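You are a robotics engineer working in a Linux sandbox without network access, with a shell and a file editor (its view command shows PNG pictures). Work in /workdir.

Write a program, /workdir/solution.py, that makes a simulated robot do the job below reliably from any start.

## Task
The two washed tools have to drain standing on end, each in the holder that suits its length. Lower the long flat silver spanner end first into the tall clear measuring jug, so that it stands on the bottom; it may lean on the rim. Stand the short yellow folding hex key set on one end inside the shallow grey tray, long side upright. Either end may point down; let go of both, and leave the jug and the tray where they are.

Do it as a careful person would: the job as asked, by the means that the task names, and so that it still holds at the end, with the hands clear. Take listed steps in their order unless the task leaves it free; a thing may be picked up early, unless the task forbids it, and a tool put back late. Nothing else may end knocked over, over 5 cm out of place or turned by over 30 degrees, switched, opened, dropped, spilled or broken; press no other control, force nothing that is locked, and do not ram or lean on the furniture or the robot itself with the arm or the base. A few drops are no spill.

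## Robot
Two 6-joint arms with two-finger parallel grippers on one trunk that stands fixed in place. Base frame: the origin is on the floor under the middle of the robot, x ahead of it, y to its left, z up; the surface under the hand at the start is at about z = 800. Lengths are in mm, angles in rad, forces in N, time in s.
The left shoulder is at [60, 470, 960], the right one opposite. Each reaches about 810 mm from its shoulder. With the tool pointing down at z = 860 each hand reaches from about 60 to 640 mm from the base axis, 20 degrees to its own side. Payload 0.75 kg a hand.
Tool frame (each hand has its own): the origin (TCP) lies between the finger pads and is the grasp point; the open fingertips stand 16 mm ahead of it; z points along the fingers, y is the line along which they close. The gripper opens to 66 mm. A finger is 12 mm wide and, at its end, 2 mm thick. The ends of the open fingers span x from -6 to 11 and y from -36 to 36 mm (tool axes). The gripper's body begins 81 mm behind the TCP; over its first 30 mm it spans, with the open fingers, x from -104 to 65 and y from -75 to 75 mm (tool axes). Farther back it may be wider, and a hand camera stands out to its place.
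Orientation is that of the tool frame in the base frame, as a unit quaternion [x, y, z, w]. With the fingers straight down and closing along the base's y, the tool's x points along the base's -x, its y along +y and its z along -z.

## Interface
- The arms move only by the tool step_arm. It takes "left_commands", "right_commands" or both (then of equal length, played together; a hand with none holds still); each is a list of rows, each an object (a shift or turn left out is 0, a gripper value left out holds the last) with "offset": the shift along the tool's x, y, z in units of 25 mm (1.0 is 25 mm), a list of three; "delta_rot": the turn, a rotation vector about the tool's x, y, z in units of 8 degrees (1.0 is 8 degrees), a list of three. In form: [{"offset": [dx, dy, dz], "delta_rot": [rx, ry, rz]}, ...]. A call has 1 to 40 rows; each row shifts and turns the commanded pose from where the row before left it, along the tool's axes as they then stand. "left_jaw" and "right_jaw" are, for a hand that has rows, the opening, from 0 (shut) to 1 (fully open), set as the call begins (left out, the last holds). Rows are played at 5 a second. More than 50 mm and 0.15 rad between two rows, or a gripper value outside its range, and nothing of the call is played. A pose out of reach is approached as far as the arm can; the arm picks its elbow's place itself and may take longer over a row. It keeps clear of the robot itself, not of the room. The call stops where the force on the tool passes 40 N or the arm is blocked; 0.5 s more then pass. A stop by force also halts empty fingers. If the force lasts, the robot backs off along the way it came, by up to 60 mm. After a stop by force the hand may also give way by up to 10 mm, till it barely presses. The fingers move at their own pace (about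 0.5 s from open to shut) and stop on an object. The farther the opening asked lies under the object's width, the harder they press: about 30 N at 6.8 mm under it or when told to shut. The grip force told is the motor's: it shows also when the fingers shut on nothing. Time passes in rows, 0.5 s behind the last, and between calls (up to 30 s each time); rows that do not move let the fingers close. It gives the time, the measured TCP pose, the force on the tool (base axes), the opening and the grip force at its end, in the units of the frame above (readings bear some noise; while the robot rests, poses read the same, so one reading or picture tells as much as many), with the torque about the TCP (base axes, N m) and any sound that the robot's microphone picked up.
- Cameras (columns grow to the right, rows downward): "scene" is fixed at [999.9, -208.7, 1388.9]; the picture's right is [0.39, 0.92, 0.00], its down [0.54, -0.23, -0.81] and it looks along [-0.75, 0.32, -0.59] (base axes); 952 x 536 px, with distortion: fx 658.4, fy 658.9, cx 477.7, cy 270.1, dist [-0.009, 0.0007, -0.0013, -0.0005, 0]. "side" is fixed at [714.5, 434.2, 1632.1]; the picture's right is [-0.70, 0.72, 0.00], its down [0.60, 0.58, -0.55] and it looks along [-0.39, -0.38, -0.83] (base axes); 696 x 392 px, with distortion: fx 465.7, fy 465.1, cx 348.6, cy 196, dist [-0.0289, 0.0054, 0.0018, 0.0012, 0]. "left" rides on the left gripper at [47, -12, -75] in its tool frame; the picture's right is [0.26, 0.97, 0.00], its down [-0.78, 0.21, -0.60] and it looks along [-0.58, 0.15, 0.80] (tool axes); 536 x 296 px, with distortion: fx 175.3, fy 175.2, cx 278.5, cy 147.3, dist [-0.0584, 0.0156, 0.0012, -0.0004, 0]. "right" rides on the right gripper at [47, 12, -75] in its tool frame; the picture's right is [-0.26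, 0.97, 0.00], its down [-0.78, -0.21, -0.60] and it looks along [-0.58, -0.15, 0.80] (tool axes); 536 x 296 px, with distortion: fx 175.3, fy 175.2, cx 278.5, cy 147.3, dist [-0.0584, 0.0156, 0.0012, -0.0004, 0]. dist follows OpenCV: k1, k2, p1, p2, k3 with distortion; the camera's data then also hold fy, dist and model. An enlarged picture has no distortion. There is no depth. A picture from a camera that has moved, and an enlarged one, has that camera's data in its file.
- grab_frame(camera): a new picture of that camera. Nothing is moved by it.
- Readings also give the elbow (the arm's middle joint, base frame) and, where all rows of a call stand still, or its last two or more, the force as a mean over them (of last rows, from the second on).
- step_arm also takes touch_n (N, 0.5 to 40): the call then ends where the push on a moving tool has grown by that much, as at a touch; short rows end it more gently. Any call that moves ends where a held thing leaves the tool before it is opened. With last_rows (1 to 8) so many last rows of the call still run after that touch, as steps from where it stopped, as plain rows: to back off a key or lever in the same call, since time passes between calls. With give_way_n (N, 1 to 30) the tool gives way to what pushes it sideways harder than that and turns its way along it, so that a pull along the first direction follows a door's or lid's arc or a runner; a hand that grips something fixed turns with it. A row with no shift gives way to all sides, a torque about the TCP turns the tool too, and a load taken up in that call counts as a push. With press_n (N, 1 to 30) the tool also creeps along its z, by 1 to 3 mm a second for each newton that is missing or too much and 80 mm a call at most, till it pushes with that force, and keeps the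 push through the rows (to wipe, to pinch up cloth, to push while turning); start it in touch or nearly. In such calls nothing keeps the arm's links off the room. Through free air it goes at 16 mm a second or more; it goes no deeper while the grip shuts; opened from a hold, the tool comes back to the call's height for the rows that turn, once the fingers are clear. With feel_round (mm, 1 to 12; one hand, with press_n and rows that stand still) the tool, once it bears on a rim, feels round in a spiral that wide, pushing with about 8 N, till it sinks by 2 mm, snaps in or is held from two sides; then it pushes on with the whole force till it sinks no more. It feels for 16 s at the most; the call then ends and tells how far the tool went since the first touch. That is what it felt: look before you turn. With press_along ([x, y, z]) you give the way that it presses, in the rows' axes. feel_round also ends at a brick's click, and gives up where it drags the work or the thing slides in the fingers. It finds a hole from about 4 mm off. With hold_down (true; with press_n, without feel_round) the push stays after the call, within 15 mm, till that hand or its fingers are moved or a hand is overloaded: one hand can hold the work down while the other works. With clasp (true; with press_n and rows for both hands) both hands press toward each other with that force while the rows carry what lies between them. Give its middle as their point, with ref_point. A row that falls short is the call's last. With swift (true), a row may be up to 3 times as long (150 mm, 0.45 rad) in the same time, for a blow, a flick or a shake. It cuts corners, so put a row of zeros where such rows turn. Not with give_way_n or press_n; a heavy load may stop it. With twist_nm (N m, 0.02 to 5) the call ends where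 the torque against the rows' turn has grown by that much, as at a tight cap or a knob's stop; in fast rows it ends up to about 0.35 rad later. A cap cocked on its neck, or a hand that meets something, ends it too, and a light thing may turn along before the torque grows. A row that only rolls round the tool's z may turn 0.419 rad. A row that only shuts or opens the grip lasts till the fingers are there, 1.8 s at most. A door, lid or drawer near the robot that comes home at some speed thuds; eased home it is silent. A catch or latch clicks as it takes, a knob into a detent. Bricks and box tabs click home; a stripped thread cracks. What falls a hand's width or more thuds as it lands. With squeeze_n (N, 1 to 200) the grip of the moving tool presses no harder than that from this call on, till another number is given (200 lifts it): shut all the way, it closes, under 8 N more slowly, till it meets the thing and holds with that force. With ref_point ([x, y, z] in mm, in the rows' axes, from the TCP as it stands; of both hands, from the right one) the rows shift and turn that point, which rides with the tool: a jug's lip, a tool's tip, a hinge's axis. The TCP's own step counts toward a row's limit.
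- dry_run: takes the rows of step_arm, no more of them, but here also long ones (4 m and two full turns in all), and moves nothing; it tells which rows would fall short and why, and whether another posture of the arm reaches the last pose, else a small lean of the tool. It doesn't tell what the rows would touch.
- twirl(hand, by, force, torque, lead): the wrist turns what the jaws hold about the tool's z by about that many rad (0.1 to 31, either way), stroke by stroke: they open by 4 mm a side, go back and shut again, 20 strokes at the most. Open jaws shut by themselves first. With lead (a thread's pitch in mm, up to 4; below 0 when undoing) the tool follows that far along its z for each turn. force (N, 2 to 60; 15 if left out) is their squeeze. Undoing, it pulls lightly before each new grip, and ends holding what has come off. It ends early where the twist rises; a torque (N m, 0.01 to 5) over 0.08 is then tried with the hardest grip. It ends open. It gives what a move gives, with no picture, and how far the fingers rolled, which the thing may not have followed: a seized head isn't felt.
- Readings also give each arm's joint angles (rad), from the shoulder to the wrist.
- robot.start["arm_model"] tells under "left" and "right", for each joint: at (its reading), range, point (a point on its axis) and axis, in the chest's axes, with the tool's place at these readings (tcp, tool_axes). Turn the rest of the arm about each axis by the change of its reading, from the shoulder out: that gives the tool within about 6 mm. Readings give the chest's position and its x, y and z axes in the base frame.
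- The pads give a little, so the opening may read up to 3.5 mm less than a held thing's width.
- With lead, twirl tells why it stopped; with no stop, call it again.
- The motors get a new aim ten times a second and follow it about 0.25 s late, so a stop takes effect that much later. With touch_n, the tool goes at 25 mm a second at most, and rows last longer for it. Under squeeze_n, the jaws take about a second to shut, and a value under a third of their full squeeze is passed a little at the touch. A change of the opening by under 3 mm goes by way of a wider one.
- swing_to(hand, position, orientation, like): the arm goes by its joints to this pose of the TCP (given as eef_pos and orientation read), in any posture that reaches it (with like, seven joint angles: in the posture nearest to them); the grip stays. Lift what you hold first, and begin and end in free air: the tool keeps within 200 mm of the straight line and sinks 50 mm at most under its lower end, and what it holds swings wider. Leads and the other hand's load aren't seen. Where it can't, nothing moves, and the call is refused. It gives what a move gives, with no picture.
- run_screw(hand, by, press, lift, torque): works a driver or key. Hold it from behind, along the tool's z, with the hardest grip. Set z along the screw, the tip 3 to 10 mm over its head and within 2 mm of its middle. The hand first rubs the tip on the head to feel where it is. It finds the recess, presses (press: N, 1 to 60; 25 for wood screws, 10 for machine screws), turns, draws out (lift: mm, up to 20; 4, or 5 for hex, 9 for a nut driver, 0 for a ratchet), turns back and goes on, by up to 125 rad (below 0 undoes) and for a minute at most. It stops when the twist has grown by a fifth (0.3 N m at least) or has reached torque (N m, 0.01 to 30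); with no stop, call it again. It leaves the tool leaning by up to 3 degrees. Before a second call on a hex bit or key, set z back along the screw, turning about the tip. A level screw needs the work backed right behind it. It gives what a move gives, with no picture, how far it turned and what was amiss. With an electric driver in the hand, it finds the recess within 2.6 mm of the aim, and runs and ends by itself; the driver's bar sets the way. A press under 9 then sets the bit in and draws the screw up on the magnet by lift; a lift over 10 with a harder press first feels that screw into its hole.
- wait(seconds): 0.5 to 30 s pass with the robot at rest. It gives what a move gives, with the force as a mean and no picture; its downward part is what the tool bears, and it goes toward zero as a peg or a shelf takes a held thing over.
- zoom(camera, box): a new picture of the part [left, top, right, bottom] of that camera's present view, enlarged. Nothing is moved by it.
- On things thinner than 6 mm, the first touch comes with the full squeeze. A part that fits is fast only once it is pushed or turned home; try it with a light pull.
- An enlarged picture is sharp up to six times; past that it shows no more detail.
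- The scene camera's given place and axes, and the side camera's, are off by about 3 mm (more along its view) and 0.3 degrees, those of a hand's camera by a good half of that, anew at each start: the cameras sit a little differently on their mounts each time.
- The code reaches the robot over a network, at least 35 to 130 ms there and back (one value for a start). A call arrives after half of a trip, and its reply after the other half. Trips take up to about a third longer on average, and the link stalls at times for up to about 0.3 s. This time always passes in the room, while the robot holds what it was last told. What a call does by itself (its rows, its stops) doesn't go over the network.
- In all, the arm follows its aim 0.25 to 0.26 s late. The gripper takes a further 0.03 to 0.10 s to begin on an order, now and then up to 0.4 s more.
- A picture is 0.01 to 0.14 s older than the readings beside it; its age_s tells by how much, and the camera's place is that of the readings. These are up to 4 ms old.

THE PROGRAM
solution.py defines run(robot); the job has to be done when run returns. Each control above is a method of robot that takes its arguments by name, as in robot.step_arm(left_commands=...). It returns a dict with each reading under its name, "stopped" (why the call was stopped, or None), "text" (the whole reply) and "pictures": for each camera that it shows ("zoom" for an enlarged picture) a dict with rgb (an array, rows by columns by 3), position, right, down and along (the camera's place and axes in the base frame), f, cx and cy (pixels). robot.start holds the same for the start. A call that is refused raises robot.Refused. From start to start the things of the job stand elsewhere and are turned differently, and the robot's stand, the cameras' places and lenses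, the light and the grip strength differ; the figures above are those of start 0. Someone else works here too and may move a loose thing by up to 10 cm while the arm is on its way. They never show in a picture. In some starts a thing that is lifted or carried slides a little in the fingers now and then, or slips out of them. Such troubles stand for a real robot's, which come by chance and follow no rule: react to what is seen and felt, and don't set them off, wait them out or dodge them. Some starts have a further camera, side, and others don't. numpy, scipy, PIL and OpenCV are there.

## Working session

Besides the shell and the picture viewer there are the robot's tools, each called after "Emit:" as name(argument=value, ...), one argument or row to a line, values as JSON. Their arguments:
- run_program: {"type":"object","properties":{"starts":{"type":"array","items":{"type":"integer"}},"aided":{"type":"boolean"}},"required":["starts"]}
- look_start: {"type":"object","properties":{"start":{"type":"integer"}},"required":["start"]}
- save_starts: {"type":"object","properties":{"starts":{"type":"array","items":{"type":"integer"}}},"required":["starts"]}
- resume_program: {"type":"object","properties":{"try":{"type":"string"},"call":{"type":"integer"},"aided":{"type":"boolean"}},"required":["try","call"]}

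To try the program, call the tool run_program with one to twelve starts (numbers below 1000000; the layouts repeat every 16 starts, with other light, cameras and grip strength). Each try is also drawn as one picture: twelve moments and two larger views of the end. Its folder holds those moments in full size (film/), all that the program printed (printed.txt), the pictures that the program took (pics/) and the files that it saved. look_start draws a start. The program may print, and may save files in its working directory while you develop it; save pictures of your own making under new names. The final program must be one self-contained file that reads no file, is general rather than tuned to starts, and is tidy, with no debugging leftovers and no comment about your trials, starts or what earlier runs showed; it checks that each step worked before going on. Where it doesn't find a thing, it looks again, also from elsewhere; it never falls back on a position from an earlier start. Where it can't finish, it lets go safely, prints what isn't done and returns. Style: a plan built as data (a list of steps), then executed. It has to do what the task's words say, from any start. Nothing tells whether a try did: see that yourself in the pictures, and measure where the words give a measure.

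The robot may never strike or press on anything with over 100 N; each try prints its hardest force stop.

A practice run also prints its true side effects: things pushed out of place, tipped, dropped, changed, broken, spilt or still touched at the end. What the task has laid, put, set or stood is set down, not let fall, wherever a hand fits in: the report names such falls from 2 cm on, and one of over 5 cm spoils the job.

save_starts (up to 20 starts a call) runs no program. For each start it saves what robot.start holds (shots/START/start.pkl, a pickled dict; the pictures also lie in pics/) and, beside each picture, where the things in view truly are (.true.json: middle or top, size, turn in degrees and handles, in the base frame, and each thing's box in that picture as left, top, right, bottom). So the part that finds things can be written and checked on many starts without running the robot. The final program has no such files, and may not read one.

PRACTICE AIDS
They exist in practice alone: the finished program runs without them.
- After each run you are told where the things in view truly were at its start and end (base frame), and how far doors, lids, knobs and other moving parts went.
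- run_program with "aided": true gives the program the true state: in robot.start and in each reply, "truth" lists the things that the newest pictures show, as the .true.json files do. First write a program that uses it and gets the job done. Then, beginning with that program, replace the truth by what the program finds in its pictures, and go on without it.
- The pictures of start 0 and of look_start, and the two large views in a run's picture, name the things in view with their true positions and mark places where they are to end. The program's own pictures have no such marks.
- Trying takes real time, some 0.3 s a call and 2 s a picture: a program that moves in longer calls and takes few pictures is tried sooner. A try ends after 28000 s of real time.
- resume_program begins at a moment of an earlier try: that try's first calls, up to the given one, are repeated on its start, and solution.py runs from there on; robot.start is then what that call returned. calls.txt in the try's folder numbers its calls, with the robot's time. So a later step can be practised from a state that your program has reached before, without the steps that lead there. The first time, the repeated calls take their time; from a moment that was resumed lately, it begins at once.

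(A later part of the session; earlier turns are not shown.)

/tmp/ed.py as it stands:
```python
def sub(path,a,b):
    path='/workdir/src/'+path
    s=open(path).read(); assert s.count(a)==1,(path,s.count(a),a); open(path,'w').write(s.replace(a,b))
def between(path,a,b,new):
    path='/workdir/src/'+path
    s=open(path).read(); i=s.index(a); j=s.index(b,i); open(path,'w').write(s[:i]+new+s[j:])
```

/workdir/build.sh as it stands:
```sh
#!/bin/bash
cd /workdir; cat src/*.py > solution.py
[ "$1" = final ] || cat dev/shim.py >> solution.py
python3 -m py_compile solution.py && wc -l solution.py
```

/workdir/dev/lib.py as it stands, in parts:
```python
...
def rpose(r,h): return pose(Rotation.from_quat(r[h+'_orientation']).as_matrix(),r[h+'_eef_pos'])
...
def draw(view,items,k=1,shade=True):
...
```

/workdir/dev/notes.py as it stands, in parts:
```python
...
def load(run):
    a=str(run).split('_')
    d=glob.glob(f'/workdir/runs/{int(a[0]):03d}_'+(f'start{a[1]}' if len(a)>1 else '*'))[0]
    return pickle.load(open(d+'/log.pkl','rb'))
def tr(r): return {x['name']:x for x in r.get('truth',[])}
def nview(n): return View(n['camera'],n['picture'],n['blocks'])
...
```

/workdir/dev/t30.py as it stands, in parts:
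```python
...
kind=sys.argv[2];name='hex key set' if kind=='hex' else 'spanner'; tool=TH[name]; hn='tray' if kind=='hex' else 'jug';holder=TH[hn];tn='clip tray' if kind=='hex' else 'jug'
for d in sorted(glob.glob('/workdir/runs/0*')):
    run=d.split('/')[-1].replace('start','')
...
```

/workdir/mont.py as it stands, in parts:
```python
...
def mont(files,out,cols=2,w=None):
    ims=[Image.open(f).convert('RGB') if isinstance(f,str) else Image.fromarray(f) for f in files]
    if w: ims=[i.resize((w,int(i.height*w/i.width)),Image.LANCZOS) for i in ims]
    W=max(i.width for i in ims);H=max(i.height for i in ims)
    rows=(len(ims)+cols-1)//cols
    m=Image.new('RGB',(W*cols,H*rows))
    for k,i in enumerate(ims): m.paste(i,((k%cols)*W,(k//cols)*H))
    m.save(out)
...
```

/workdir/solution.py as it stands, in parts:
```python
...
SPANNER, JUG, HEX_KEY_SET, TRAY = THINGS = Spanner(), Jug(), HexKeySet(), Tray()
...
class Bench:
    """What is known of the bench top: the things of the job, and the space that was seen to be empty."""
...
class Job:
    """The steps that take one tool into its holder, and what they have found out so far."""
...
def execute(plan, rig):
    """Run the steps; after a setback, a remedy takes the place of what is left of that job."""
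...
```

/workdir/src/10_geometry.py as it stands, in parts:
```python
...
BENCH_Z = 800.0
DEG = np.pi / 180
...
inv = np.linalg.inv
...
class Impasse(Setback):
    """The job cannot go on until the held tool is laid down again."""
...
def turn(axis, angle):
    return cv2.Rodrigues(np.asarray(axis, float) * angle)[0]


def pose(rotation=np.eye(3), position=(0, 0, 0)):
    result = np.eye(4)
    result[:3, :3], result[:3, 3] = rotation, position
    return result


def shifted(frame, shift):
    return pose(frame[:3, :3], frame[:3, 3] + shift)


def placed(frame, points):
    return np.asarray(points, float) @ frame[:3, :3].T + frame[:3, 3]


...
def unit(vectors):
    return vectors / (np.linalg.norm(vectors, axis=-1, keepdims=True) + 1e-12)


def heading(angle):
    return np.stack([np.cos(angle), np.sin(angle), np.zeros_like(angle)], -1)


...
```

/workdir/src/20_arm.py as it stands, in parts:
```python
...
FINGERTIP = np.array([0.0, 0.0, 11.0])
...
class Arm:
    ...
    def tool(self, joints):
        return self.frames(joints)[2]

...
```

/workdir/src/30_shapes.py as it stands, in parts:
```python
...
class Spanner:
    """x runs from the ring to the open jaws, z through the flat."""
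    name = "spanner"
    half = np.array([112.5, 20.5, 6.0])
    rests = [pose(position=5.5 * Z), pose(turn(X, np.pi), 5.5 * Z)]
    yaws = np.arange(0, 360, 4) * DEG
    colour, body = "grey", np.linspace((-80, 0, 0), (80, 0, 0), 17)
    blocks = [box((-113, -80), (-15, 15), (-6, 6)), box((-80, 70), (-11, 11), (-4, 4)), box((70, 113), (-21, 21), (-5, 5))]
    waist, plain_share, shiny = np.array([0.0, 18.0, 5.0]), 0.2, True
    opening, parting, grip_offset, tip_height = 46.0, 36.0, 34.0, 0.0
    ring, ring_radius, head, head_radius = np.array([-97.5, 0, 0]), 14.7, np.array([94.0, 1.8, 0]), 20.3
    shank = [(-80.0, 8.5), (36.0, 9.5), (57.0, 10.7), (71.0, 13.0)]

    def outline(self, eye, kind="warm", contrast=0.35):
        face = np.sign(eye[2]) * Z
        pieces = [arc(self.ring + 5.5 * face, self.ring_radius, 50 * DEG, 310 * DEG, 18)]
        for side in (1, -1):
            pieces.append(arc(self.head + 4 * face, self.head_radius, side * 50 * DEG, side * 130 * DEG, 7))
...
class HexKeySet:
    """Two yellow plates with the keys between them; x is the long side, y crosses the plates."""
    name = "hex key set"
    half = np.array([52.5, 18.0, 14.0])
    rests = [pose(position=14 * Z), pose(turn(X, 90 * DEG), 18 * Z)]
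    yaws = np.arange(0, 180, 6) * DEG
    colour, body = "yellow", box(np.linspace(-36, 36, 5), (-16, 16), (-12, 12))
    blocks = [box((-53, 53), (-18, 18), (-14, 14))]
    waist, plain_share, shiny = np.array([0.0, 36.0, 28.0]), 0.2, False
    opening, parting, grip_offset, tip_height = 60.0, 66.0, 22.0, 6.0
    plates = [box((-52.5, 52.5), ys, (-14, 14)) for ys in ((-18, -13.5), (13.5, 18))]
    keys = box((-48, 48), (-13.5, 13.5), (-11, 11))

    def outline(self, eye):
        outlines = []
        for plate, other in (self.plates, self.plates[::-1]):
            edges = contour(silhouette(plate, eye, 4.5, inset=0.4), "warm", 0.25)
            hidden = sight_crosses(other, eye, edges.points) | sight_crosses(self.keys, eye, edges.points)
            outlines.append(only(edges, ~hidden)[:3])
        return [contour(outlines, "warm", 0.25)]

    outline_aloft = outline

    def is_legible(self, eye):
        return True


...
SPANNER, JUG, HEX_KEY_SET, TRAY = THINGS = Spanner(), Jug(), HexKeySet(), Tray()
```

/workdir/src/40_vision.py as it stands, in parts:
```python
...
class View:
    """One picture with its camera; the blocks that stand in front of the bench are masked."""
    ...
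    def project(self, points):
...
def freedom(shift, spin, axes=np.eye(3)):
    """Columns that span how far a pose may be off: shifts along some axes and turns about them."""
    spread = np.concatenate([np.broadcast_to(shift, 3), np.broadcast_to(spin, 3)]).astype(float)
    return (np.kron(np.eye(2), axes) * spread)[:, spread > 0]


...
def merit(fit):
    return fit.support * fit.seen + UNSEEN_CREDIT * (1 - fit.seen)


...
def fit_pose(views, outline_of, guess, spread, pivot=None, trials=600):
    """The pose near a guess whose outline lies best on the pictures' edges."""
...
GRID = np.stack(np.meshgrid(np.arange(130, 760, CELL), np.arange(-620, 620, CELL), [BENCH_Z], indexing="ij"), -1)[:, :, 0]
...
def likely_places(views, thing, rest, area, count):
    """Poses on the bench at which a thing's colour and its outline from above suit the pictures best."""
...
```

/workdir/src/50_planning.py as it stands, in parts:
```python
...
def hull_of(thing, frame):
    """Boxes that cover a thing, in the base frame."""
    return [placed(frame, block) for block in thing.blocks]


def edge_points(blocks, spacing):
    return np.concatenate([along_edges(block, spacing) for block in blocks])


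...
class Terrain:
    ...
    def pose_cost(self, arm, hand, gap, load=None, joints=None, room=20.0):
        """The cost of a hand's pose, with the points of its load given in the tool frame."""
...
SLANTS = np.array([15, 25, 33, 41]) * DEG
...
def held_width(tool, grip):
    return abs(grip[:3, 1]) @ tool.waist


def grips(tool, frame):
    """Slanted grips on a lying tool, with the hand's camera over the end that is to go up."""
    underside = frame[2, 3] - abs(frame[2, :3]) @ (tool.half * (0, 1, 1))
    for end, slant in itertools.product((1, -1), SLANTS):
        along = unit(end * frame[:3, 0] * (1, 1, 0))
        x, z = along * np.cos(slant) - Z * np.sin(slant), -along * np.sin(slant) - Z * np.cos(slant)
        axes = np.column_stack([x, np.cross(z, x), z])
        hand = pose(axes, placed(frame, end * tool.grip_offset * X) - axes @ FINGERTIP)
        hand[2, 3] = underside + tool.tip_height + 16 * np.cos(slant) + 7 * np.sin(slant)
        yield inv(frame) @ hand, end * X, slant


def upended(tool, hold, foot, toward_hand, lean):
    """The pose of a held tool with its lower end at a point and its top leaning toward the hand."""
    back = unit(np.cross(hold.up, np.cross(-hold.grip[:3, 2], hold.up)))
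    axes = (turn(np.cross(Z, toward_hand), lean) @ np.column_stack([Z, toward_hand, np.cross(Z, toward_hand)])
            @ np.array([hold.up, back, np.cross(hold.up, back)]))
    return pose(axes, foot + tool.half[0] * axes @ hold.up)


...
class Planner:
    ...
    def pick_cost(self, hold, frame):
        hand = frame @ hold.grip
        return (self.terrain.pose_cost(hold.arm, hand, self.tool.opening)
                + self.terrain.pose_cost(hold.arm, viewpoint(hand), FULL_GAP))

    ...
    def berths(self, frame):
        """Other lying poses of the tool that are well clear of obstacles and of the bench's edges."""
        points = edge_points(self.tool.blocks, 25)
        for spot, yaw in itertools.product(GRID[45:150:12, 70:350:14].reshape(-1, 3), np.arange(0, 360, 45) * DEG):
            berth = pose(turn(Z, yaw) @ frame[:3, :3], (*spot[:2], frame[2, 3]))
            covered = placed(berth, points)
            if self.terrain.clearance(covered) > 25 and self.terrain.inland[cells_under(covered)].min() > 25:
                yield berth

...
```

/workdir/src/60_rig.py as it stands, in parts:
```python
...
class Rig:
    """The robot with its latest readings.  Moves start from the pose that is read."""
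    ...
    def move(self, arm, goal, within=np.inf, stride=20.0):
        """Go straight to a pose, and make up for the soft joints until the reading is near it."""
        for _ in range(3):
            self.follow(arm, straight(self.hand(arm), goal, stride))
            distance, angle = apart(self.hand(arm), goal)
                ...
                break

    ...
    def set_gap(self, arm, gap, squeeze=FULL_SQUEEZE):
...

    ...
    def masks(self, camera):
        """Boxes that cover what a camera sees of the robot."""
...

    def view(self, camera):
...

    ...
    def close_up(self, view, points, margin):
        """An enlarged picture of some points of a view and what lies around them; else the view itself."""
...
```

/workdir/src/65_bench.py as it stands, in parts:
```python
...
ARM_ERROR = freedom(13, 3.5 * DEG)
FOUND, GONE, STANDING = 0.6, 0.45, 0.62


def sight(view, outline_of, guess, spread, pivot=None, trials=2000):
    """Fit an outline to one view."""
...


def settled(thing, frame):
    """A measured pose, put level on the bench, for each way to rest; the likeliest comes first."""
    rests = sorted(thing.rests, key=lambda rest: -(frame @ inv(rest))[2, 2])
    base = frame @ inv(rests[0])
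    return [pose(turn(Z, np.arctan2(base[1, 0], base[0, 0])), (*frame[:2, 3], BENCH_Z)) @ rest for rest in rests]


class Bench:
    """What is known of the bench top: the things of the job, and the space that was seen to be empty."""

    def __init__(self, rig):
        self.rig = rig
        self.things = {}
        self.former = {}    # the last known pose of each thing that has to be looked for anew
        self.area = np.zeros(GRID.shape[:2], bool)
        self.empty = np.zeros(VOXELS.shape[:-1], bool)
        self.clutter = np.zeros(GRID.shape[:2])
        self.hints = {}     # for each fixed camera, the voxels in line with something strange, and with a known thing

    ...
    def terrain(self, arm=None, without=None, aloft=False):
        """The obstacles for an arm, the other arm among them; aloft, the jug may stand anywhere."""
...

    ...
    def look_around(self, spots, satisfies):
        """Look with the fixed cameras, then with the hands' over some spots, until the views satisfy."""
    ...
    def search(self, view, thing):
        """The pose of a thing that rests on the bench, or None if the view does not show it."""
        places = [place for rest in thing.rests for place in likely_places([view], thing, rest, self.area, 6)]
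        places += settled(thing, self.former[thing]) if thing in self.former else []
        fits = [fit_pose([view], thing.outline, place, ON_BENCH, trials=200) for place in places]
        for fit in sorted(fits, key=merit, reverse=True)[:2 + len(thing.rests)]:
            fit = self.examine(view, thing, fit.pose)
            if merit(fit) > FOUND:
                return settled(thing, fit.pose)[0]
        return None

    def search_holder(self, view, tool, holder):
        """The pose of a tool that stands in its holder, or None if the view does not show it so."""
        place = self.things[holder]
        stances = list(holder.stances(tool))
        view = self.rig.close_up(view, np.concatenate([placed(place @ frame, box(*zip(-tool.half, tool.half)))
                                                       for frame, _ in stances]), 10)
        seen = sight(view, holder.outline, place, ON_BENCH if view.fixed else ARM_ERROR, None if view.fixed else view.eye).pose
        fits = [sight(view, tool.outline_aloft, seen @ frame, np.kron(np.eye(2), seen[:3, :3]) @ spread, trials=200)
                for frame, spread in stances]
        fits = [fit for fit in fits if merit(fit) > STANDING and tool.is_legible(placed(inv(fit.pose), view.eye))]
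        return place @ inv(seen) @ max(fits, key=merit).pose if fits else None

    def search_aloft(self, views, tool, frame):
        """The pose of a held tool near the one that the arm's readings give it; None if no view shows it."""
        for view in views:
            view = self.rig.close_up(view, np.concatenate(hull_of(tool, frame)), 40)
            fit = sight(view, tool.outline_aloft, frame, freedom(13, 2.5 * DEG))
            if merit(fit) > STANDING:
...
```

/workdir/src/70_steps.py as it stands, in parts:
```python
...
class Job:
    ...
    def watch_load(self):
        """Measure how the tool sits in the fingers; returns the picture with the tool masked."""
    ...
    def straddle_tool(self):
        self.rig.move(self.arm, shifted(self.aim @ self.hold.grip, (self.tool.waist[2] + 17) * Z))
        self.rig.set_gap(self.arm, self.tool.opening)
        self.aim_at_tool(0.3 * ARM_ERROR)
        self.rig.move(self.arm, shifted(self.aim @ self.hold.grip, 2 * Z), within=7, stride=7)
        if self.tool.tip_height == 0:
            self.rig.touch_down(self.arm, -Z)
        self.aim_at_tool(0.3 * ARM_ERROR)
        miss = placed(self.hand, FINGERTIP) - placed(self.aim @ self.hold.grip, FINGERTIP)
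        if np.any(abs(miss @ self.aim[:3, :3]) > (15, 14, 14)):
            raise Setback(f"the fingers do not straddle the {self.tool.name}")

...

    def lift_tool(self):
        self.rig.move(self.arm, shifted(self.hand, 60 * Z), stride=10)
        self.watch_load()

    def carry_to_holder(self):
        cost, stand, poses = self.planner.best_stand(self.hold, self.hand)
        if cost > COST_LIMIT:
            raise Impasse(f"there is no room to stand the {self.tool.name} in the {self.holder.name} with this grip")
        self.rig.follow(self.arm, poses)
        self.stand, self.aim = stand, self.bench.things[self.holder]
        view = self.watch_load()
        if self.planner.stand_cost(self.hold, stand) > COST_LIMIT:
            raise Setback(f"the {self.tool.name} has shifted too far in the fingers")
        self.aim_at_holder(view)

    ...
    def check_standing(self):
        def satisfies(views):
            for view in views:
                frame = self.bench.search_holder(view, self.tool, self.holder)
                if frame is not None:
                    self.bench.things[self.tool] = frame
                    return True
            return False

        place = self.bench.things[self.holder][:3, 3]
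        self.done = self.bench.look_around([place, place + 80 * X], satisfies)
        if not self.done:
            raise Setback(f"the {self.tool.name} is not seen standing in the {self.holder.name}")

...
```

View /workdir/pics/a.png

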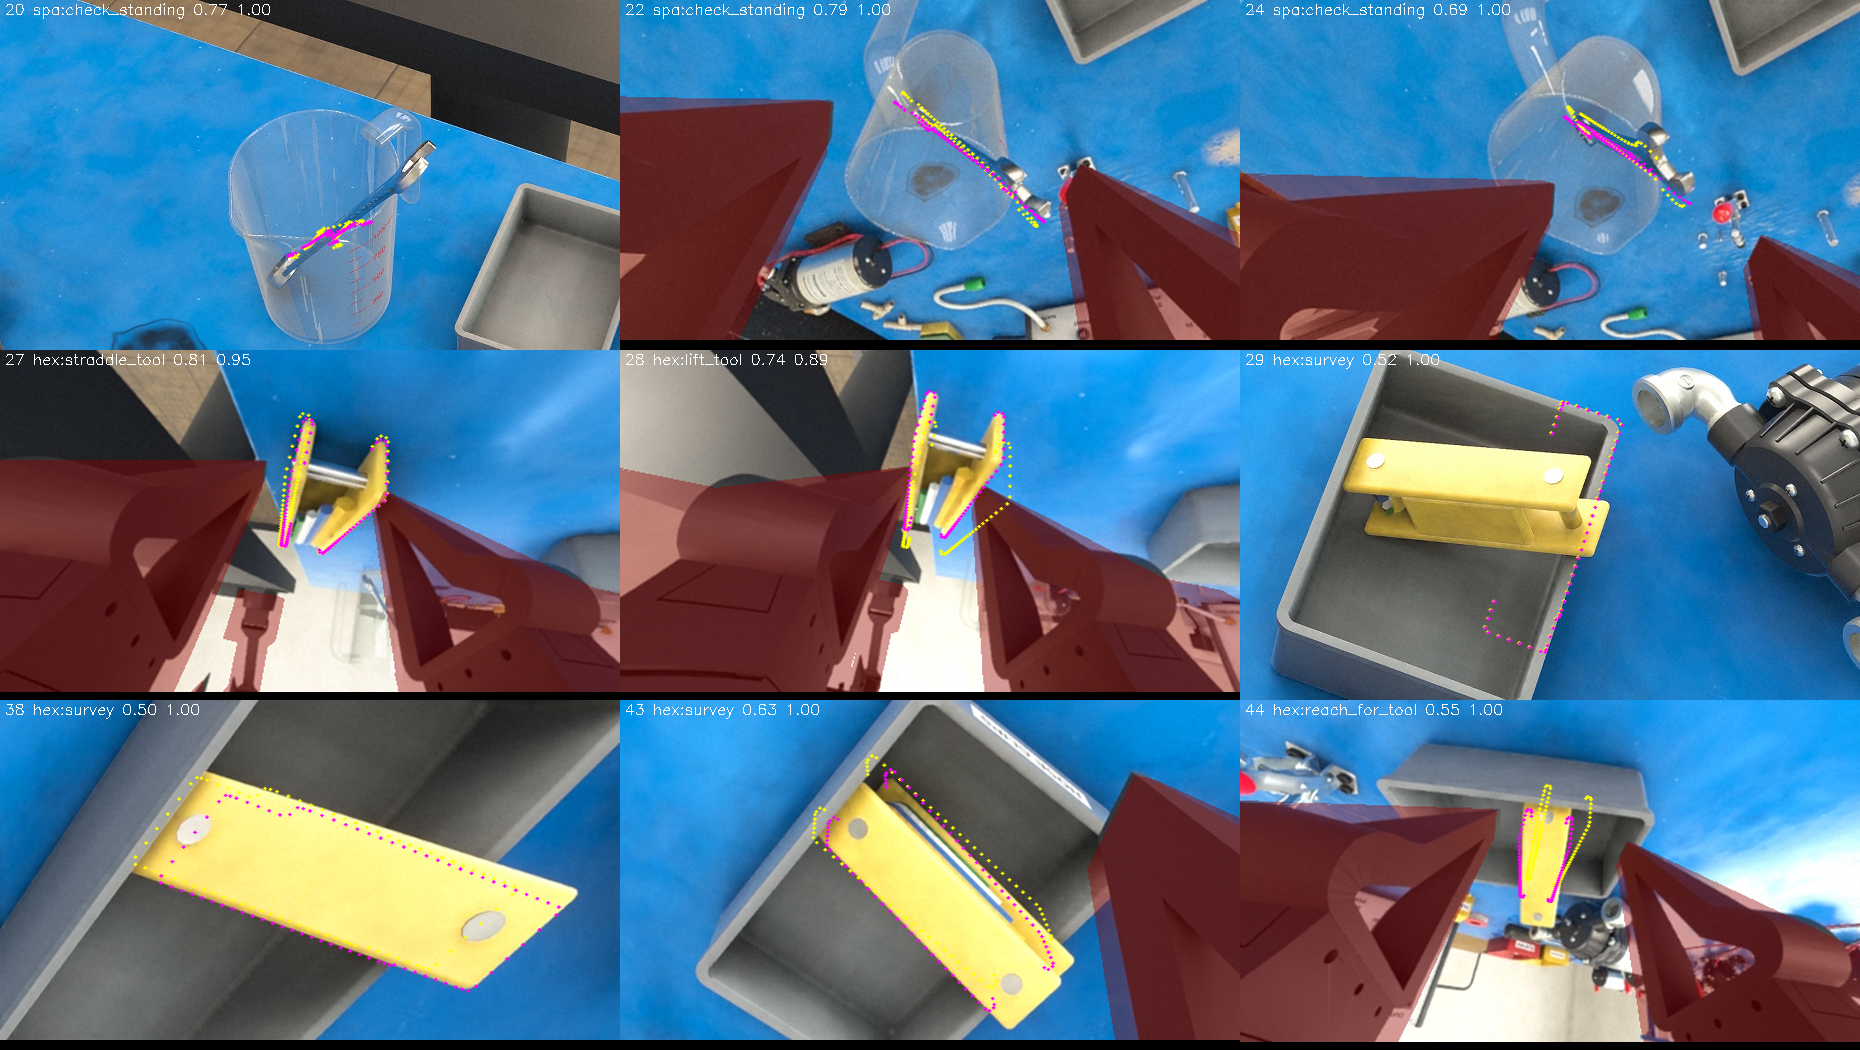

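```bash
cd /workdir/dev; cat > t31.py <<'EOF'
from notes import *
L=load('23_102');tool=HEX_KEY_SET
area=[t for t in L['trace'] if t['step']=='hex:survey'][1]['area']
class R: start=L['start']
rig=Rig(R);I=[]
for i,(n,k,r) in enumerate(L['log'][:95]):
    if n in('step_arm','wait'): rig.reading=r
    if i>66 and n=='grab_frame':
        c=k['camera'];view=View(c,r['pictures'][c],rig.masks(c));t0=time.process_time()
        fits=[]
        for rest in tool.rests:
            for place in likely_places([view],tool,rest,area,2):
                centre=place[:3,3]+(view.eye-place[:3,3])*(BENCH_Z+38-place[2,3])/(view.eye[2]-place[2,3])
                for yaw,pitch in itertools.product(np.arange(0,360,30)*DEG,(20*DEG,)):
                    guess=pose(turn(Z,yaw)@turn(Y,pitch)@rest[:3,:3],centre)
                    fits.append(fit_pose([view],tool.outline,guess,freedom((9,9,14),8*DEG,view.axes.T),trials=600))
                print(c,place[:3,3].round(),centre.round(),round(max(map(merit,fits[-12:])),2))
        fits.sort(key=merit,reverse=True)
        for f in fits[:4]: print('  ',round(merit(f),2),f.pose[:3,3].round(),f.pose[:3,0],f.pose[:3,1])
        print(time.process_time()-t0)
        im=draw(view,[(tool.outline,fits[0].pose,(255,0,255))],3);u=(view.project(fits[0].pose[:3,3])*3).astype(int)
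        I.append(np.pad(im,((200,200),(200,200),(0,0)))[u[1]:u[1]+400,u[0]:u[0]+400])
mont(I,'/workdir/pics/a.png',4)
EOF
python3 t31.py
```

```text
scene [538. 262. 814.] [547. 250. 838.] 0.63
scene [547. 280. 814.] [556. 268. 838.] 0.58
scene [520. 277. 818.] [528. 267. 838.] 0.62
scene [535. 262. 818.] [543. 252. 838.] 0.63
   0.63 [536. 263. 848.] [ 0.45  0.86 -0.25] [-0.89  0.46 -0.02]
   0.63 [535. 262. 845.] [-0.72 -0.56 -0.41] [-0.34 -0.23  0.91]
   0.62 [533. 266. 839.] [-0.72 -0.57 -0.4 ] [-0.33 -0.22  0.92]
   0.58 [535. 268. 841.] [ 0.45  0.86 -0.25] [-0.88  0.47  0.01]
2.713740992
right [634. 157. 814.] [615. 128. 838.] 0.38
right [ 628. -308.  814.] [ 609. -302.  838.] 0.38
right [586. 130. 818.] [573. 107. 838.] 0.35
right [595. 151. 818.] [581. 127. 838.] 0.32
   0.38 [611. 119. 809.] [-0.82  0.55 -0.18] [-0.55 -0.83 -0.04]
   0.38 [ 597. -274.  824.] [ 0.07  0.95 -0.29] [-1.    0.07 -0.01]
   0.36 [638. 117. 842.] [-0.42 -0.85 -0.32] [ 0.9  -0.44 -0.03]
   0.36 [620. 117. 813.] [ 0.9  -0.09 -0.42] [ 0.08  1.   -0.04]
2.2120850209999996
left [580. 313. 814.] [562. 297. 838.] 0.58
left [556. 295. 814.] [540. 280. 838.] 0.55
left [574. 307. 818.] [559. 293. 838.] 0.67
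left [541. 277. 818.] [528. 265. 838.] 0.74
   0.74 [534. 271. 864.] [ 0.79  0.62 -0.04] [0.   0.06 1.  ]
   0.72 [534. 271. 864.] [ 0.77  0.64 -0.04] [0.04 0.01 1.  ]
   0.67 [553. 290. 831.] [-0.69 -0.58 -0.44] [-0.19 -0.44  0.88]
   0.67 [553. 290. 832.] [-0.74 -0.6  -0.32] [-0.36 -0.05  0.93]
2.3818483760000007
left [565. 280. 814.] [551. 280. 838.] 0.73
left [583. 289. 814.] [568. 288. 838.] 0.76
left [547. 268. 818.] [537. 269. 838.] 0.81
left [565. 277. 818.] [553. 277. 838.] 0.81
   0.81 [542. 278. 848.] [-0.78 -0.53 -0.33] [-0.16 -0.35  0.92]
   0.81 [544. 278. 846.] [-0.75 -0.53 -0.39] [-0.21 -0.38  0.9 ]
   0.79 [544. 279. 846.] [-0.67 -0.55 -0.5 ] [-0.23 -0.49  0.84]
   0.78 [544. 279. 847.] [-0.67 -0.55 -0.5 ] [-0.23 -0.49  0.84]
2.311045106
```

View /workdir/pics/a.png

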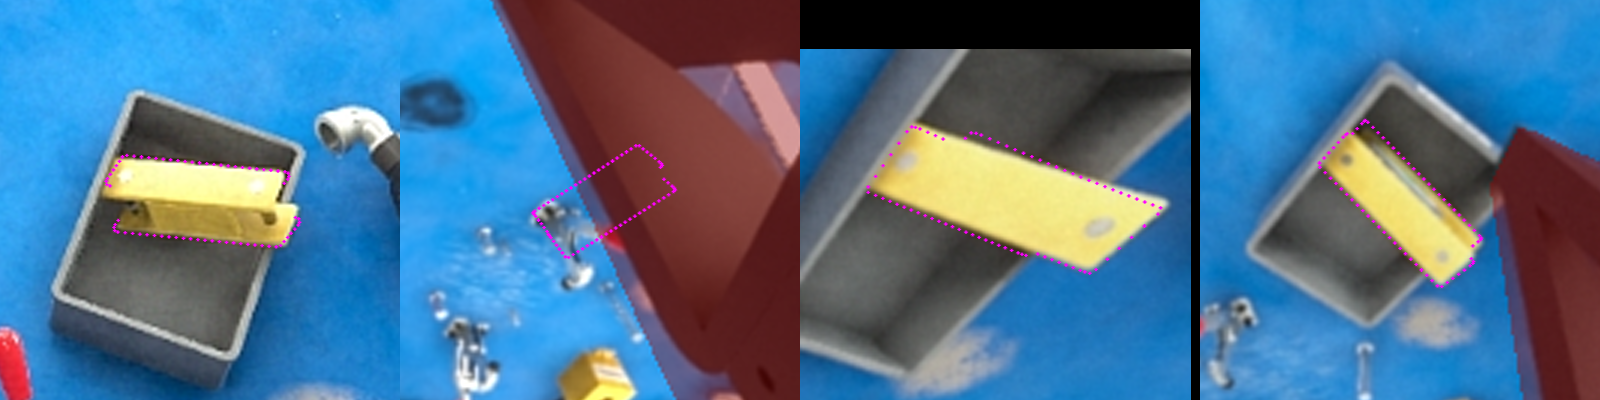

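```bash
cd /workdir/dev; cat > t31.py <<'EOF'
from notes import *
L=load('23_102');tool=HEX_KEY_SET
area=[t for t in L['trace'] if t['step']=='hex:survey'][1]['area']
class R: start=L['start']
rig=Rig(R);I=[]
zoom={70:29,84:38,91:43}
def prop_fit(view,frame,k=1,trials=600):
    heel=placed(frame,-tool.half[0]*X)
    along=unit(frame[:3,0]*(1,1,0));axes=np.column_stack([along,np.cross(Z,along),Z])
    return fit_pose([view],tool.outline,frame,k*freedom((9,9,2 if view.fixed else 6),np.array([5,8,8])*DEG,axes),heel,trials)
for i,(n,k,r) in enumerate(L['log'][:95]):
    if n in('step_arm','wait'): rig.reading=r
    if i>66 and n=='grab_frame':
        c=k['camera'];view=View(c,r['pictures'][c],rig.masks(c));t0=time.process_time()
        fits=[]
        for rest in tool.rests:
            for place in likely_places([view],tool,rest,area,2):
                centre=place[:3,3]+(view.eye-place[:3,3])*22/(view.eye[2]-place[2,3])
                for yaw in np.arange(0,360,30)*DEG:
                    fits.append(prop_fit(view,pose(turn(Z,yaw)@turn(Y,-24*DEG)@rest[:3,:3],centre)))
        fits.sort(key=merit,reverse=True);print(i+1,c)
        for f in fits[:5]:
            print('  ',round(merit(f),2),f.pose[:3,3].round(),f.pose[:3,0],f.pose[:3,1],end='')
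            if i+1 in zoom:
                g=prop_fit(nview(L['notes'][zoom[i+1]]),f.pose,.4,2000);print(' -> ',round(merit(g),2),g.pose[:3,3].round(),g.pose[:3,0],g.pose[:3,1],end='')
            print()
        print(time.process_time()-t0)
EOF
python3 t31.py
```

```text
70 scene
   0.63 [534. 265. 841.] [0.72 0.54 0.43] [-0.36 -0.24  0.9 ] ->  0.73 [533. 265. 841.] [0.73 0.54 0.43] [-0.35 -0.24  0.9 ]
   0.62 [534. 264. 841.] [0.72 0.55 0.43] [-0.35 -0.25  0.9 ] ->  0.73 [533. 265. 842.] [0.73 0.54 0.43] [-0.35 -0.24  0.9 ]
   0.57 [530. 272. 829.] [-0.46 -0.85  0.26] [ 0.88 -0.48 -0.  ] ->  0.5 [527. 273. 826.] [-0.49 -0.85  0.21] [ 0.87 -0.5   0.01]
   0.57 [531. 270. 832.] [-0.44 -0.84  0.32] [ 0.89 -0.46 -0.  ] ->  0.51 [529. 271. 831.] [-0.43 -0.85  0.3 ] [ 0.89 -0.45 -0.  ]
   0.56 [532. 271. 831.] [0.67 0.71 0.23] [-0.16 -0.17  0.97] ->  0.73 [533. 265. 841.] [0.73 0.54 0.42] [-0.33 -0.26  0.91]
3.733007916
77 right
   0.39 [ 580. -271.  825.] [-0.67 -0.68  0.3 ] [ 0.72 -0.7   0.03]
   0.36 [607. 116. 817.] [ 0.77 -0.62  0.15] [0.63 0.78 0.01]
   0.36 [632. 138. 849.] [-0.9  -0.02  0.44] [ 0.03 -1.    0.03]
   0.35 [588.  91. 833.] [ 0.83 -0.5   0.26] [-0.22  0.13  0.97]
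   0.35 [595. 102. 828.] [ 0.79 -0.57  0.2 ] [-0.16  0.11  0.98]
2.5028839919999992
84 left
   0.72 [545. 282. 839.] [0.7  0.54 0.46] [-0.45 -0.17  0.88] ->  0.64 [546. 283. 838.] [0.7  0.56 0.45] [-0.4  -0.23  0.89]
   0.64 [556. 288. 831.] [0.73 0.61 0.32] [-0.23 -0.21  0.95] ->  0.6 [557. 291. 829.] [0.74 0.61 0.28] [-0.21 -0.19  0.96]
   0.63 [532. 270. 853.] [0.67 0.54 0.52] [-0.42 -0.3   0.85] ->  0.63 [532. 270. 853.] [0.68 0.54 0.51] [-0.4  -0.31  0.86]
   0.61 [531. 270. 854.] [0.63 0.55 0.55] [-0.36 -0.43  0.83] ->  0.77 [529. 270. 854.] [0.65 0.52 0.56] [-0.38 -0.42  0.83]
   0.56 [548. 287. 837.] [0.7  0.59 0.41] [-0.65  0.76  0.03] ->  0.33 [550. 290. 835.] [0.72 0.58 0.38] [-0.63  0.78  0.01]
3.0951544899999996
91 left
   0.77 [549. 279. 838.] [0.69 0.53 0.49] [-0.62  0.78  0.03] ->  0.79 [554. 280. 832.] [0.74 0.53 0.4 ] [-0.56  0.83 -0.06]
   0.77 [544. 279. 848.] [0.64 0.56 0.53] [-0.31 -0.45  0.84] ->  0.91 [548. 279. 841.] [0.7  0.53 0.48] [-0.32 -0.37  0.87]
   0.75 [547. 280. 843.] [0.66 0.54 0.51] [-0.64  0.77  0.02] ->  0.79 [554. 280. 833.] [0.75 0.53 0.4 ] [-0.55  0.83 -0.07]
   0.75 [544. 279. 847.] [0.6  0.56 0.57] [-0.34 -0.46  0.82] ->  0.92 [548. 279. 841.] [0.69 0.53 0.49] [-0.33 -0.37  0.87]
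   0.71 [547. 280. 842.] [0.62 0.54 0.56] [-0.69  0.72  0.07] ->  0.76 [551. 280. 837.] [0.65 0.53 0.54] [-0.59  0.8  -0.09]
3.1279658479999988
```

```bash
cd /workdir; cat > /tmp/e3.py <<'EOF'
import sys; sys.path.insert(0,'/tmp')
from ed import *
sub('30_shapes.py', "opening, parting, grip_offset, tip_height = 46.0, 36.0, 34.0, 0.0", "finger_room, parting, grip_offset, tip_height = 28.0, 36.0, 34.0, 0.0")
sub('30_shapes.py', "opening, parting, grip_offset, tip_height = 60.0, 66.0, 22.0, 6.0", "finger_room, parting, grip_offset, tip_height = 24.0, 66.0, 22.0, 6.0")
between('50_planning.py', "def grips(tool, frame):", "def upended", '''def opening(tool, grip):
    return held_width(tool, grip) + tool.finger_room


def grips(tool, frame):
    """Slanted grips on a lying tool, with the hand's camera over the end that is to go up."""
    top = max((Y, -Y, Z, -Z), key=lambda axis: frame[2, :3] @ axis)
    for end, slant in itertools.product((X, -X), SLANTS):
        x, z = end * np.cos(slant) - top * np.sin(slant), -end * np.sin(slant) - top * np.cos(slant)
        along = tool.grip_offset + FINGERTIP[2] * np.sin(slant)
        above = tool.tip_height + 16 * np.cos(slant) + 7 * np.sin(slant) - abs(top) @ tool.half
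        yield pose(np.column_stack([x, np.cross(z, x), z]), along * end + above * top), end, slant


def settled(thing, frame):
    """A measured pose, put level on the bench, for each way to rest; the likeliest comes first."""
    rests = sorted(thing.rests, key=lambda rest: -(frame @ inv(rest))[2, 2])
    base = frame @ inv(rests[0])
    return [pose(turn(Z, np.arctan2(base[1, 0], base[0, 0])), (*frame[:2, 3], BENCH_Z)) @ rest for rest in rests]


''')
between('65_bench.py', "def settled(thing, frame):", "class Bench:", '''def fit_propped(view, tool, frame, looseness=1.0):
    """Fit a tool that has one end on the bench while the other is raised."""
    along = unit(frame[:3, 0] * (1, 1, 0))
    spread = freedom((9, 9, 2 if view.fixed else 6), np.array([5, 8, 8]) * DEG, np.column_stack([along, np.cross(Z, along), Z]))
    return sight(view, tool.outline, frame, looseness * spread, placed(frame, -tool.half * X), trials=600)


''')
sub('50_planning.py', "self.terrain.pose_cost(hold.arm, hand, self.tool.opening)", "self.terrain.pose_cost(hold.arm, hand, opening(self.tool, hold.grip))")
sub('50_planning.py', """        points = edge_points(self.tool.blocks, 25)
""", """        points, level = edge_points(self.tool.blocks, 25), settled(self.tool, frame)[0]
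""")
sub('50_planning.py', "berth = pose(turn(Z, yaw) @ frame[:3, :3], (*spot[:2], frame[2, 3]))", "berth = pose(turn(Z, yaw) @ level[:3, :3], (*spot[:2], level[2, 3]))")
sub('70_steps.py', "self.rig.set_gap(self.arm, self.tool.opening)", "self.rig.set_gap(self.arm, opening(self.tool, self.hold.grip))")
sub('65_bench.py', """                return settled(thing, fit.pose)[0]
        return None

""", '''                return settled(thing, fit.pose)[0]
        return self.search_propped(view, thing) if thing in self.lifted and not thing.shiny else None

    def search_propped(self, view, tool):
        """The pose of a fallen tool that lies aslant on some other thing, or None if the view does not show it so."""
        fits = []
        for rest in tool.rests:
            for place in likely_places([view], tool, rest, self.area, 2):
                ray = view.eye - place[:3, 3]
                middle = place[:3, 3] + ray * tool.half[0] * np.sin(PROPPED_SLOPE) / ray[2]
                fits += [fit_propped(view, tool, pose(turn(Z, yaw) @ turn(Y, -PROPPED_SLOPE) @ rest[:3, :3], middle))
                         for yaw in np.arange(0, 360, 30) * DEG]
        fits = sorted(fits, key=merit, reverse=True)[:6]
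        if not fits or merit(fits[0]) < GONE:
            return None
        view = self.rig.close_up(view, np.concatenate(hull_of(tool, fits[0].pose)), 30)
        fit = max((fit_propped(view, tool, fit.pose, 0.4) for fit in fits), key=merit)
        return fit.pose if merit(fit) > STANDING else None

''')
sub('65_bench.py', "FOUND, GONE, STANDING = 0.6, 0.45, 0.62\n", "FOUND, GONE, STANDING = 0.6, 0.45, 0.62\nPROPPED_SLOPE = 24 * DEG\n")
sub('65_bench.py', "        self.area = np.zeros(GRID.shape[:2], bool)\n", "        self.lifted = set()\n        self.area = np.zeros(GRID.shape[:2], bool)\n")
between('70_steps.py', "    def lift_tool(self):", "    def carry_to_holder", '''    def lift_tool(self):
        self.bench.lifted.add(self.tool)
        pinched = placed(self.hold.grip, FINGERTIP)
        self.rig.move(self.arm, shifted(self.hand, 60 * Z), stride=10)
        self.watch_load()
        if placed(self.hand, FINGERTIP)[2] - placed(self.held, pinched)[2] > 9:
            raise Impasse(f"the {self.tool.name} has slid down to the fingertips")

''')
sub('70_steps.py', "self.bench.look_around([place, place + 80 * X], satisfies)", "self.bench.look_around([place, *(place + 110 * heading(np.array([-120, 120, 0]) * DEG))], satisfies)")
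EOF
python3 /tmp/e3.py; grep -n "opening" src/*.py; ./build.sh; cd dev; cat > t32.py <<'EOF'
from notes import *
# sag at the lift in earlier runs
S={'spa':[],'hex':[]}
for d in sorted(glob.glob('/workdir/runs/0*')):
    run=d.split('/')[-1].replace('start','')
    if int(run[:3])<15 or not os.path.exists(d+'/log.pkl'): continue
    L=load(run)
    for a,t in zip(L['trace'],L['trace'][1:]):
        if t['step'].endswith('lift_tool') and 'setback' not in t:
            s=t['hold'][0];H=rpose([q[2] for q in L['log'][:t['last']] if q[0]=='step_arm'][-1],s)
            S[t['step'][:3]].append(round(placed(H,FINGERTIP)[2]-placed(H@inv(t['hold'][1]),placed(a['hold'][1],FINGERTIP))[2]))
print({k:sorted(v) for k,v in S.items()})
f=pose(turn(Z,.7),(400,0,805.5))
for t,fr in ((SPANNER,f),(HEX_KEY_SET,pose(turn(Z,.7),(400,0,800))@HEX_KEY_SET.rests[1])): print([(fr@g)[:3,3].round(1) for g,u,s in grips(t,fr)][::3])
import re
src=open('/workdir/src_old3/50_planning.py').read();exec(src[src.index('def grips'):src.index('def upended')])
for t,fr in ((SPANNER,f),(HEX_KEY_SET,pose(turn(Z,.7),(400,0,800))@HEX_KEY_SET.rests[1])): print([(fr@g)[:3,3].round(1) for g,u,s in grips(t,fr)][::3])
EOF
python3 t32.py
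```

```text
src/50_planning.py:132:def opening(tool, grip):
src/50_planning.py:239:        return (self.terrain.pose_cost(hold.arm, hand, opening(self.tool, hold.grip))
src/70_steps.py:150:        self.rig.set_gap(self.arm, opening(self.tool, self.hold.grip))
1532 solution.py
{'spa': [-1, -1, -1, 0, 0, 0, 0, 0, 0, 0, 0, 0, 0, 0, 0, 0, 0, 0, 0, 1, 1, 1, 1, 1, 1, 1, 1, 1, 1, 1, 1, 1, 1, 1, 1, 1, 1, 1, 1, 1, 1, 1, 2, 3, 3, 3, 3, 3, 4, 4, 4, 5, 6, 6], 'hex': [-1, -1, -1, -1, -1, -1, 0, 0, 0, 0, 0, 0, 0, 0, 0, 0, 0, 0, 0, 0, 0, 0, 0, 0, 0, 0, 0, 0, 0, 0, 0, 0, 0, 0, 0, 0, 0, 0, 0, 0, 0, 0, 0, 0, 0, 0, 0, 0, 0, 1, 1, 1, 1, 1, 2, 3, 16]}
[array([428.2,  23.7, 816.8]), array([431.5,  26.6, 816.2]), array([369.4, -25.8, 816.7])]
[array([419. ,  16. , 823.3]), array([422.3,  18.8, 822.7]), array([378.6, -18. , 823.2])]
[array([428.2,  23.7, 816.8]), array([431.5,  26.6, 816.2]), array([369.4, -25.8, 816.7])]
[array([419. ,  16. , 823.3]), array([422.3,  18.8, 822.7]), array([378.6, -18. , 823.2])]
```

```bash
cd /workdir; python3 - <<'EOF'
import pickle
for r in ('023_start102','023_start96'):
    s=pickle.load(open(f'runs/{r}/log.pkl','rb'))['start']; print(r,s['arm_model']['left'].keys())
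    open(f'/tmp/{r}.txt','w').write(repr(dict(arm_model=s['arm_model'])))
EOF
cat > dev/resume.sh <<'EOF'
#!/bin/bash
# usage: resume.sh RUN 'python lines that define plan from rig, bench, jobs'
cd /workdir; ./build.sh
cat >> solution.py <<EOT

def _run(robot):
    robot.start = dict(robot.start, **$(cat /tmp/$1.txt), pictures=robot._r.grab_frame(camera='scene')['pictures'])
    rig = Rig(robot); bench = Bench(rig)
    jobs = [Job(rig, bench, SPANNER, JUG), Job(rig, bench, HEX_KEY_SET, TRAY)]
    $2
    execute(plan, rig); print([job.done for job in jobs])
EOT
EOF
chmod +x dev/resume.sh; dev/resume.sh 023_start102 'bench.lifted.add(HEX_KEY_SET); plan = [Step(jobs[1], a) for a in WHOLE_JOB]'; tail -8 solution.py | cut -c1-200
```

```text
023_start102 dict_keys(['at', 'range', 'point', 'axis', 'slides', 'tcp', 'tool_axes'])
023_start96 dict_keys(['at', 'range', 'point', 'axis', 'slides', 'tcp', 'tool_axes'])
1532 solution.py
    finally: _pickle.dump(dict(start=robot.start, log=spy.log, notes=_NOTES, trace=_TRACE), open('log.pkl', 'wb'))

def _run(robot):
    robot.start = dict(robot.start, **{'arm_model': {'left': {'at': [0.47613, 0.0281, 0.00017, 1.54165, 0.00122, 1.58336, 0.47386], 'range': [[-3.05433, 3.05433], [-1.81514, 1.22173], [0.0, 0.0], [0.0
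    rig = Rig(robot); bench = Bench(rig)
    jobs = [Job(rig, bench, SPANNER, JUG), Job(rig, bench, HEX_KEY_SET, TRAY)]
    bench.lifted.add(HEX_KEY_SET); plan = [Step(jobs[1], a) for a in WHOLE_JOB]
    execute(plan, rig); print([job.done for job in jobs])
```

Emit:
resume_program(
  try="023_start102",
  call=68,
  aided=true,
)

```text
start 102: the program ran to its end; ended at 201 s after 49 calls; force stops 0; side effects: none; picture: runs/024_start102/film.png
truly, at the start (base frame, mm): spanner middle [494.0, -114.0, 805.0], turned 2.0 degrees; jug top [415.0, 43.0, 804.0], turned 156.0 degrees; hex key set middle [288.0, 297.0, 814.0], turned 78.0 degrees; clip tray top [553.0, 249.0, 804.0], turned -146.0 degrees; measuring jug middle [402.0, 49.0, 872.0], turned 156.0 degrees; loose bypass pump outlet elbow middle [553.0, 371.0, 851.0], turned to 0.0 degrees (shut 0.0, open -90.0); hose clips tray middle [553.0, 249.0, 822.0], turned -146.0 degrees; test front clamp lever middle [595.0, 100.0, 851.0], turned to 42.0 degrees (shut 0.0, open 42.0); test front clamp arm middle [637.0, 100.0, 845.0], turned to 80.0 degrees (shut 0.0, open 80.0); bypass pump middle [615.0, 455.0, 847.0], turned -90.0 degrees; loose bypass pump inlet elbow middle [677.0, 371.0, 851.0], turned to 0.0 degrees (shut 0.0, open -90.0); pressure switch pump middle [614.0, -291.0, 847.0], turned -90.0 degrees; loose switch pump outlet elbow middle [553.0, -364.0, 851.0], turned to 0.0 degrees (shut 0.0, open -90.0); black pump lead middle [692.0, -197.0, 806.0]; red pump lead middle [689.0, -203.0, 806.0]; long brass hose barb middle [546.0, -393.0, 851.0], turned 90.0 degrees
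truly, at the end (base frame, mm): spanner middle [433.0, 50.0, 898.0], turned -152.0 degrees; jug top [414.0, 43.0, 804.0], turned 156.0 degrees; hex key set middle [552.0, 243.0, 856.0], turned 6.0 degrees; clip tray top [541.0, 246.0, 804.0], turned -144.0 degrees
truly, parts that move: loose bypass pump outlet elbow turns from 0 (shut) to -90 (open) degrees: 0 at the start, 0 to 0 on the way, 0 at the end; test front clamp lever turns from 0 (shut) to 42 (open) degrees: 42 at the start, 42 to 42 on the way, 42 at the end; test front clamp arm turns from 0 (shut) to 80 (open) degrees: 80 at the start, 80 to 80 on the way, 80 at the end; loose bypass pump inlet elbow turns from 0 (shut) to -90 (open) degrees: 0 at the start, 0 to 0 on the way, 0 at the end; loose switch pump outlet elbow turns from 0 (shut) to -90 (open) degrees: 0 at the start, 0 to 0 on the way, 0 at the end; loose switch pump inlet elbow turns from 0 (shut) to -90 (open) degrees: 0 at the start, 0 to 0 on the way, 0 at the end; test rear clamp arm turns from 0 (shut) to 80 (open) degrees: 80 at the start, 80 to 80 on the way, 80 at the end; test rear clamp lever turns from 0 (shut) to 42 (open) degrees: 42 at the start, 42 to 42 on the way, 42 at the end
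[False, True]
```

```bash
cd /workdir/dev; python3 ev.py 24_102 | cut -c1-120 | head -60; ./resume.sh 023_start96 'bench.look_around([], lambda v: bench.take_in(v, [JUG, TRAY, HEX_KEY_SET])); plan = [Step(jobs[0], Job.check_standing)]'
```

```text
== hex:survey  None 
1 t136 l 26r [  58  224 1085] F[ 1 -2 -9] g65.6 
   3 #0 sc span 0.31/1.00 d[-2  1  0] r1
   4 #1 sc span 0.30/1.00 d[-2  1  0] r2
   5 #2 sc span 0.27/1.00 d[ 2 -9  0] r1
   6 #3 sc span 0.28/1.00 d[ 2 -9  0] r1
   7 #4 sc jug 0.70/1.00 d[-3  1  0] r5
   8 #5 sc hex  0.53/1.00 d[1 0 0] r0
   9 #6 sc hex  0.46/1.00 d[1 0 0] r0
   10 #7 sc hex  0.47/1.00 d[-1  6  0] r0
   11 #8 sc hex  0.45/1.00 d[ 2 12  0] r2
   11 #9 sc hex  0.62/1.00 d[ 5 -1  1] r7
   12 #10 sc hex  0.71/1.00 d[ 1 -6 10] r15
   13 #11 sc tray 0.90/1.00 d[1 0 0] r0
== hex:choose_hold [2.1] left 
== hex:reach_for_tool  left 
14 t157 l 28r [564 288 925] F[-6  1  1] g65.6 
   15 #12 le hex  0.64/1.00 d[ 9 -1 -2] r2
== hex:straddle_tool  left 
16 t158 l 2r [563 278 904] F[ 6 -1  7] g65.6 
17 t159 l 1r [562 278 903] F[2 1 5] g51.6 
   18 #13 le hex  0.71/1.00 d[ 0 -1  0] r0
19 t161 l 7r [559 275 859] F[ 5 -2  6] g51.6 
   20 #14 le hex  0.80/0.96 d[-3  0  4] r1
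== hex:grip_tool  left 
21 t164 l 1r [557 275 855] F[-1  0  6] g27.8 
22 t166 l 1r [557 275 855] F[-1  1  3] g27.5 
== hex:lift_tool  left 
23 t168 l 7r [554 277 885] F[ -2   0 -12] g27.5 
   23 true hex [535 265 875  35  87] clip[ 541  246  804 -144    0]
   24 #15 le hex  0.87/0.76 d[ 1  0 -2] r3
== hex:carry_to_holder  left 
25 t174 l 22r [539 246 980] F[ 1 -2  4] g27.5 
   25 true hex [542 256 952 163  91]
   26 #16 le hex  0.74/0.74 d[ 1  0 -1] r1
   27 true hex [542 256 952 167  90]
   28 #17 sc tray 0.94/0.86 d[-4 -1  0] r0
   29 #18 sc hex  0.82/0.69 d[-9 14 -8] r2
   29 #19 le tray 1.00/0.20 d[-2 -2  1] r0
== hex:hover_over_holder  left 
30 t177 l 3r [543 235 951] F[-12  11   0] g27.5 
   30 true hex [545 246 922 -46  89]
31 t178 l 1r [547 232 956] F[-12  10  -1] g27.5 
   31 true hex [549 243 928 -24  89]
   32 #20 le hex  0.72/0.80 d[1 0 0] r1
   32 #21 le tray 1.00/0.20 d[-2 -2  1] r0
== hex:lower_into_holder  left 
33 t179 l 2r [550 228 947] F[ 2 -2  4] g27.5 
   33 true hex [553 239 919 145  91]
34 t180 l 1r [547 231 940] F[ 2 -2  4] g27.5 
   34 true hex [549 242 912 -87  90]
   35 true hex [549 242 911 -71  90]
   35 #22 le hex  0.82/0.80 d[-1  1 -1] r0
   35 #23 le tray 1.00/0.17 d[-3 -2  1] r0
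36 t181 l 2r [547 231 918] F[ 3 -2  5] g27.5 
   36 true hex [549 242 890 -67  90]
   37 true hex [549 242 890 -71  89]
   37 #24 le hex  0.86/0.80 d[ 1 -1  0] r0
   37 #25 le tray 0.99/0.15 d[-3 -2  1] r0
38 t183 l 5r press [547 232 901] F[-1  2  4] g27.5 
1532 solution.py
```

Emit:
resume_program(
  try="023_start96",
  call=38,
  aided=true,
)

```text
start 96: the program ran to its end; ended at 103 s after 16 calls; force stops 0; side effects: none; picture: runs/025_start96/film.png
truly, at the start (base frame, mm): spanner middle [419.0, -162.0, 805.0], turned -169.0 degrees; jug top [458.0, 32.0, 804.0], turned 162.0 degrees; hex key set middle [470.0, 345.0, 814.0], turned 66.0 degrees; clip tray top [400.0, 196.0, 804.0], turned -87.0 degrees; measuring jug middle [444.0, 36.0, 872.0], turned 162.0 degrees; hose clips tray middle [400.0, 196.0, 822.0], turned -87.0 degrees; test front clamp lever middle [595.0, 100.0, 851.0], turned to 42.0 degrees (shut 0.0, open 42.0); test front clamp arm middle [637.0, 100.0, 845.0], turned to 80.0 degrees (shut 0.0, open 80.0); loose bypass pump outlet elbow middle [553.0, 371.0, 851.0], turned to 0.0 degrees (shut 0.0, open -90.0); pressure switch pump middle [614.0, -291.0, 847.0], turned -90.0 degrees; loose switch pump outlet elbow middle [553.0, -364.0, 851.0], turned to 0.0 degrees (shut 0.0, open -90.0); black pump lead middle [692.0, -197.0, 806.0]; red pump lead middle [689.0, -203.0, 806.0]; long brass hose barb middle [546.0, -393.0, 851.0], turned 90.0 degrees
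truly, at the end (base frame, mm): spanner middle [460.0, 51.0, 900.0], turned 99.0 degrees; jug top [459.0, 29.0, 804.0], turned 162.0 degrees; hex key set middle [470.0, 345.0, 814.0], turned 66.0 degrees; clip tray top [400.0, 196.0, 804.0], turned -87.0 degrees; hose clips tray middle [400.0, 196.0, 822.0], turned -87.0 degrees
truly, parts that move: test front clamp lever turns from 0 (shut) to 42 (open) degrees: 42 at the start, 42 to 42 on the way, 42 at the end; test front clamp arm turns from 0 (shut) to 80 (open) degrees: 80 at the start, 80 to 80 on the way, 80 at the end; loose bypass pump outlet elbow turns from 0 (shut) to -90 (open) degrees: 0 at the start, 0 to 0 on the way, 0 at the end; loose switch pump outlet elbow turns from 0 (shut) to -90 (open) degrees: 0 at the start, 0 to 0 on the way, 0 at the end; loose switch pump inlet elbow turns from 0 (shut) to -90 (open) degrees: 0 at the start, 0 to 0 on the way, 0 at the end; test rear clamp arm turns from 0 (shut) to 80 (open) degrees: 80 at the start, 80 to 80 on the way, 80 at the end; test rear clamp lever turns from 0 (shut) to 42 (open) degrees: 42 at the start, 42 to 42 on the way, 42 at the end; loose bypass pump inlet elbow turns from 0 (shut) to -90 (open) degrees: 0 at the start, 0 to 0 on the way, 0 at the end
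[True, False]
```

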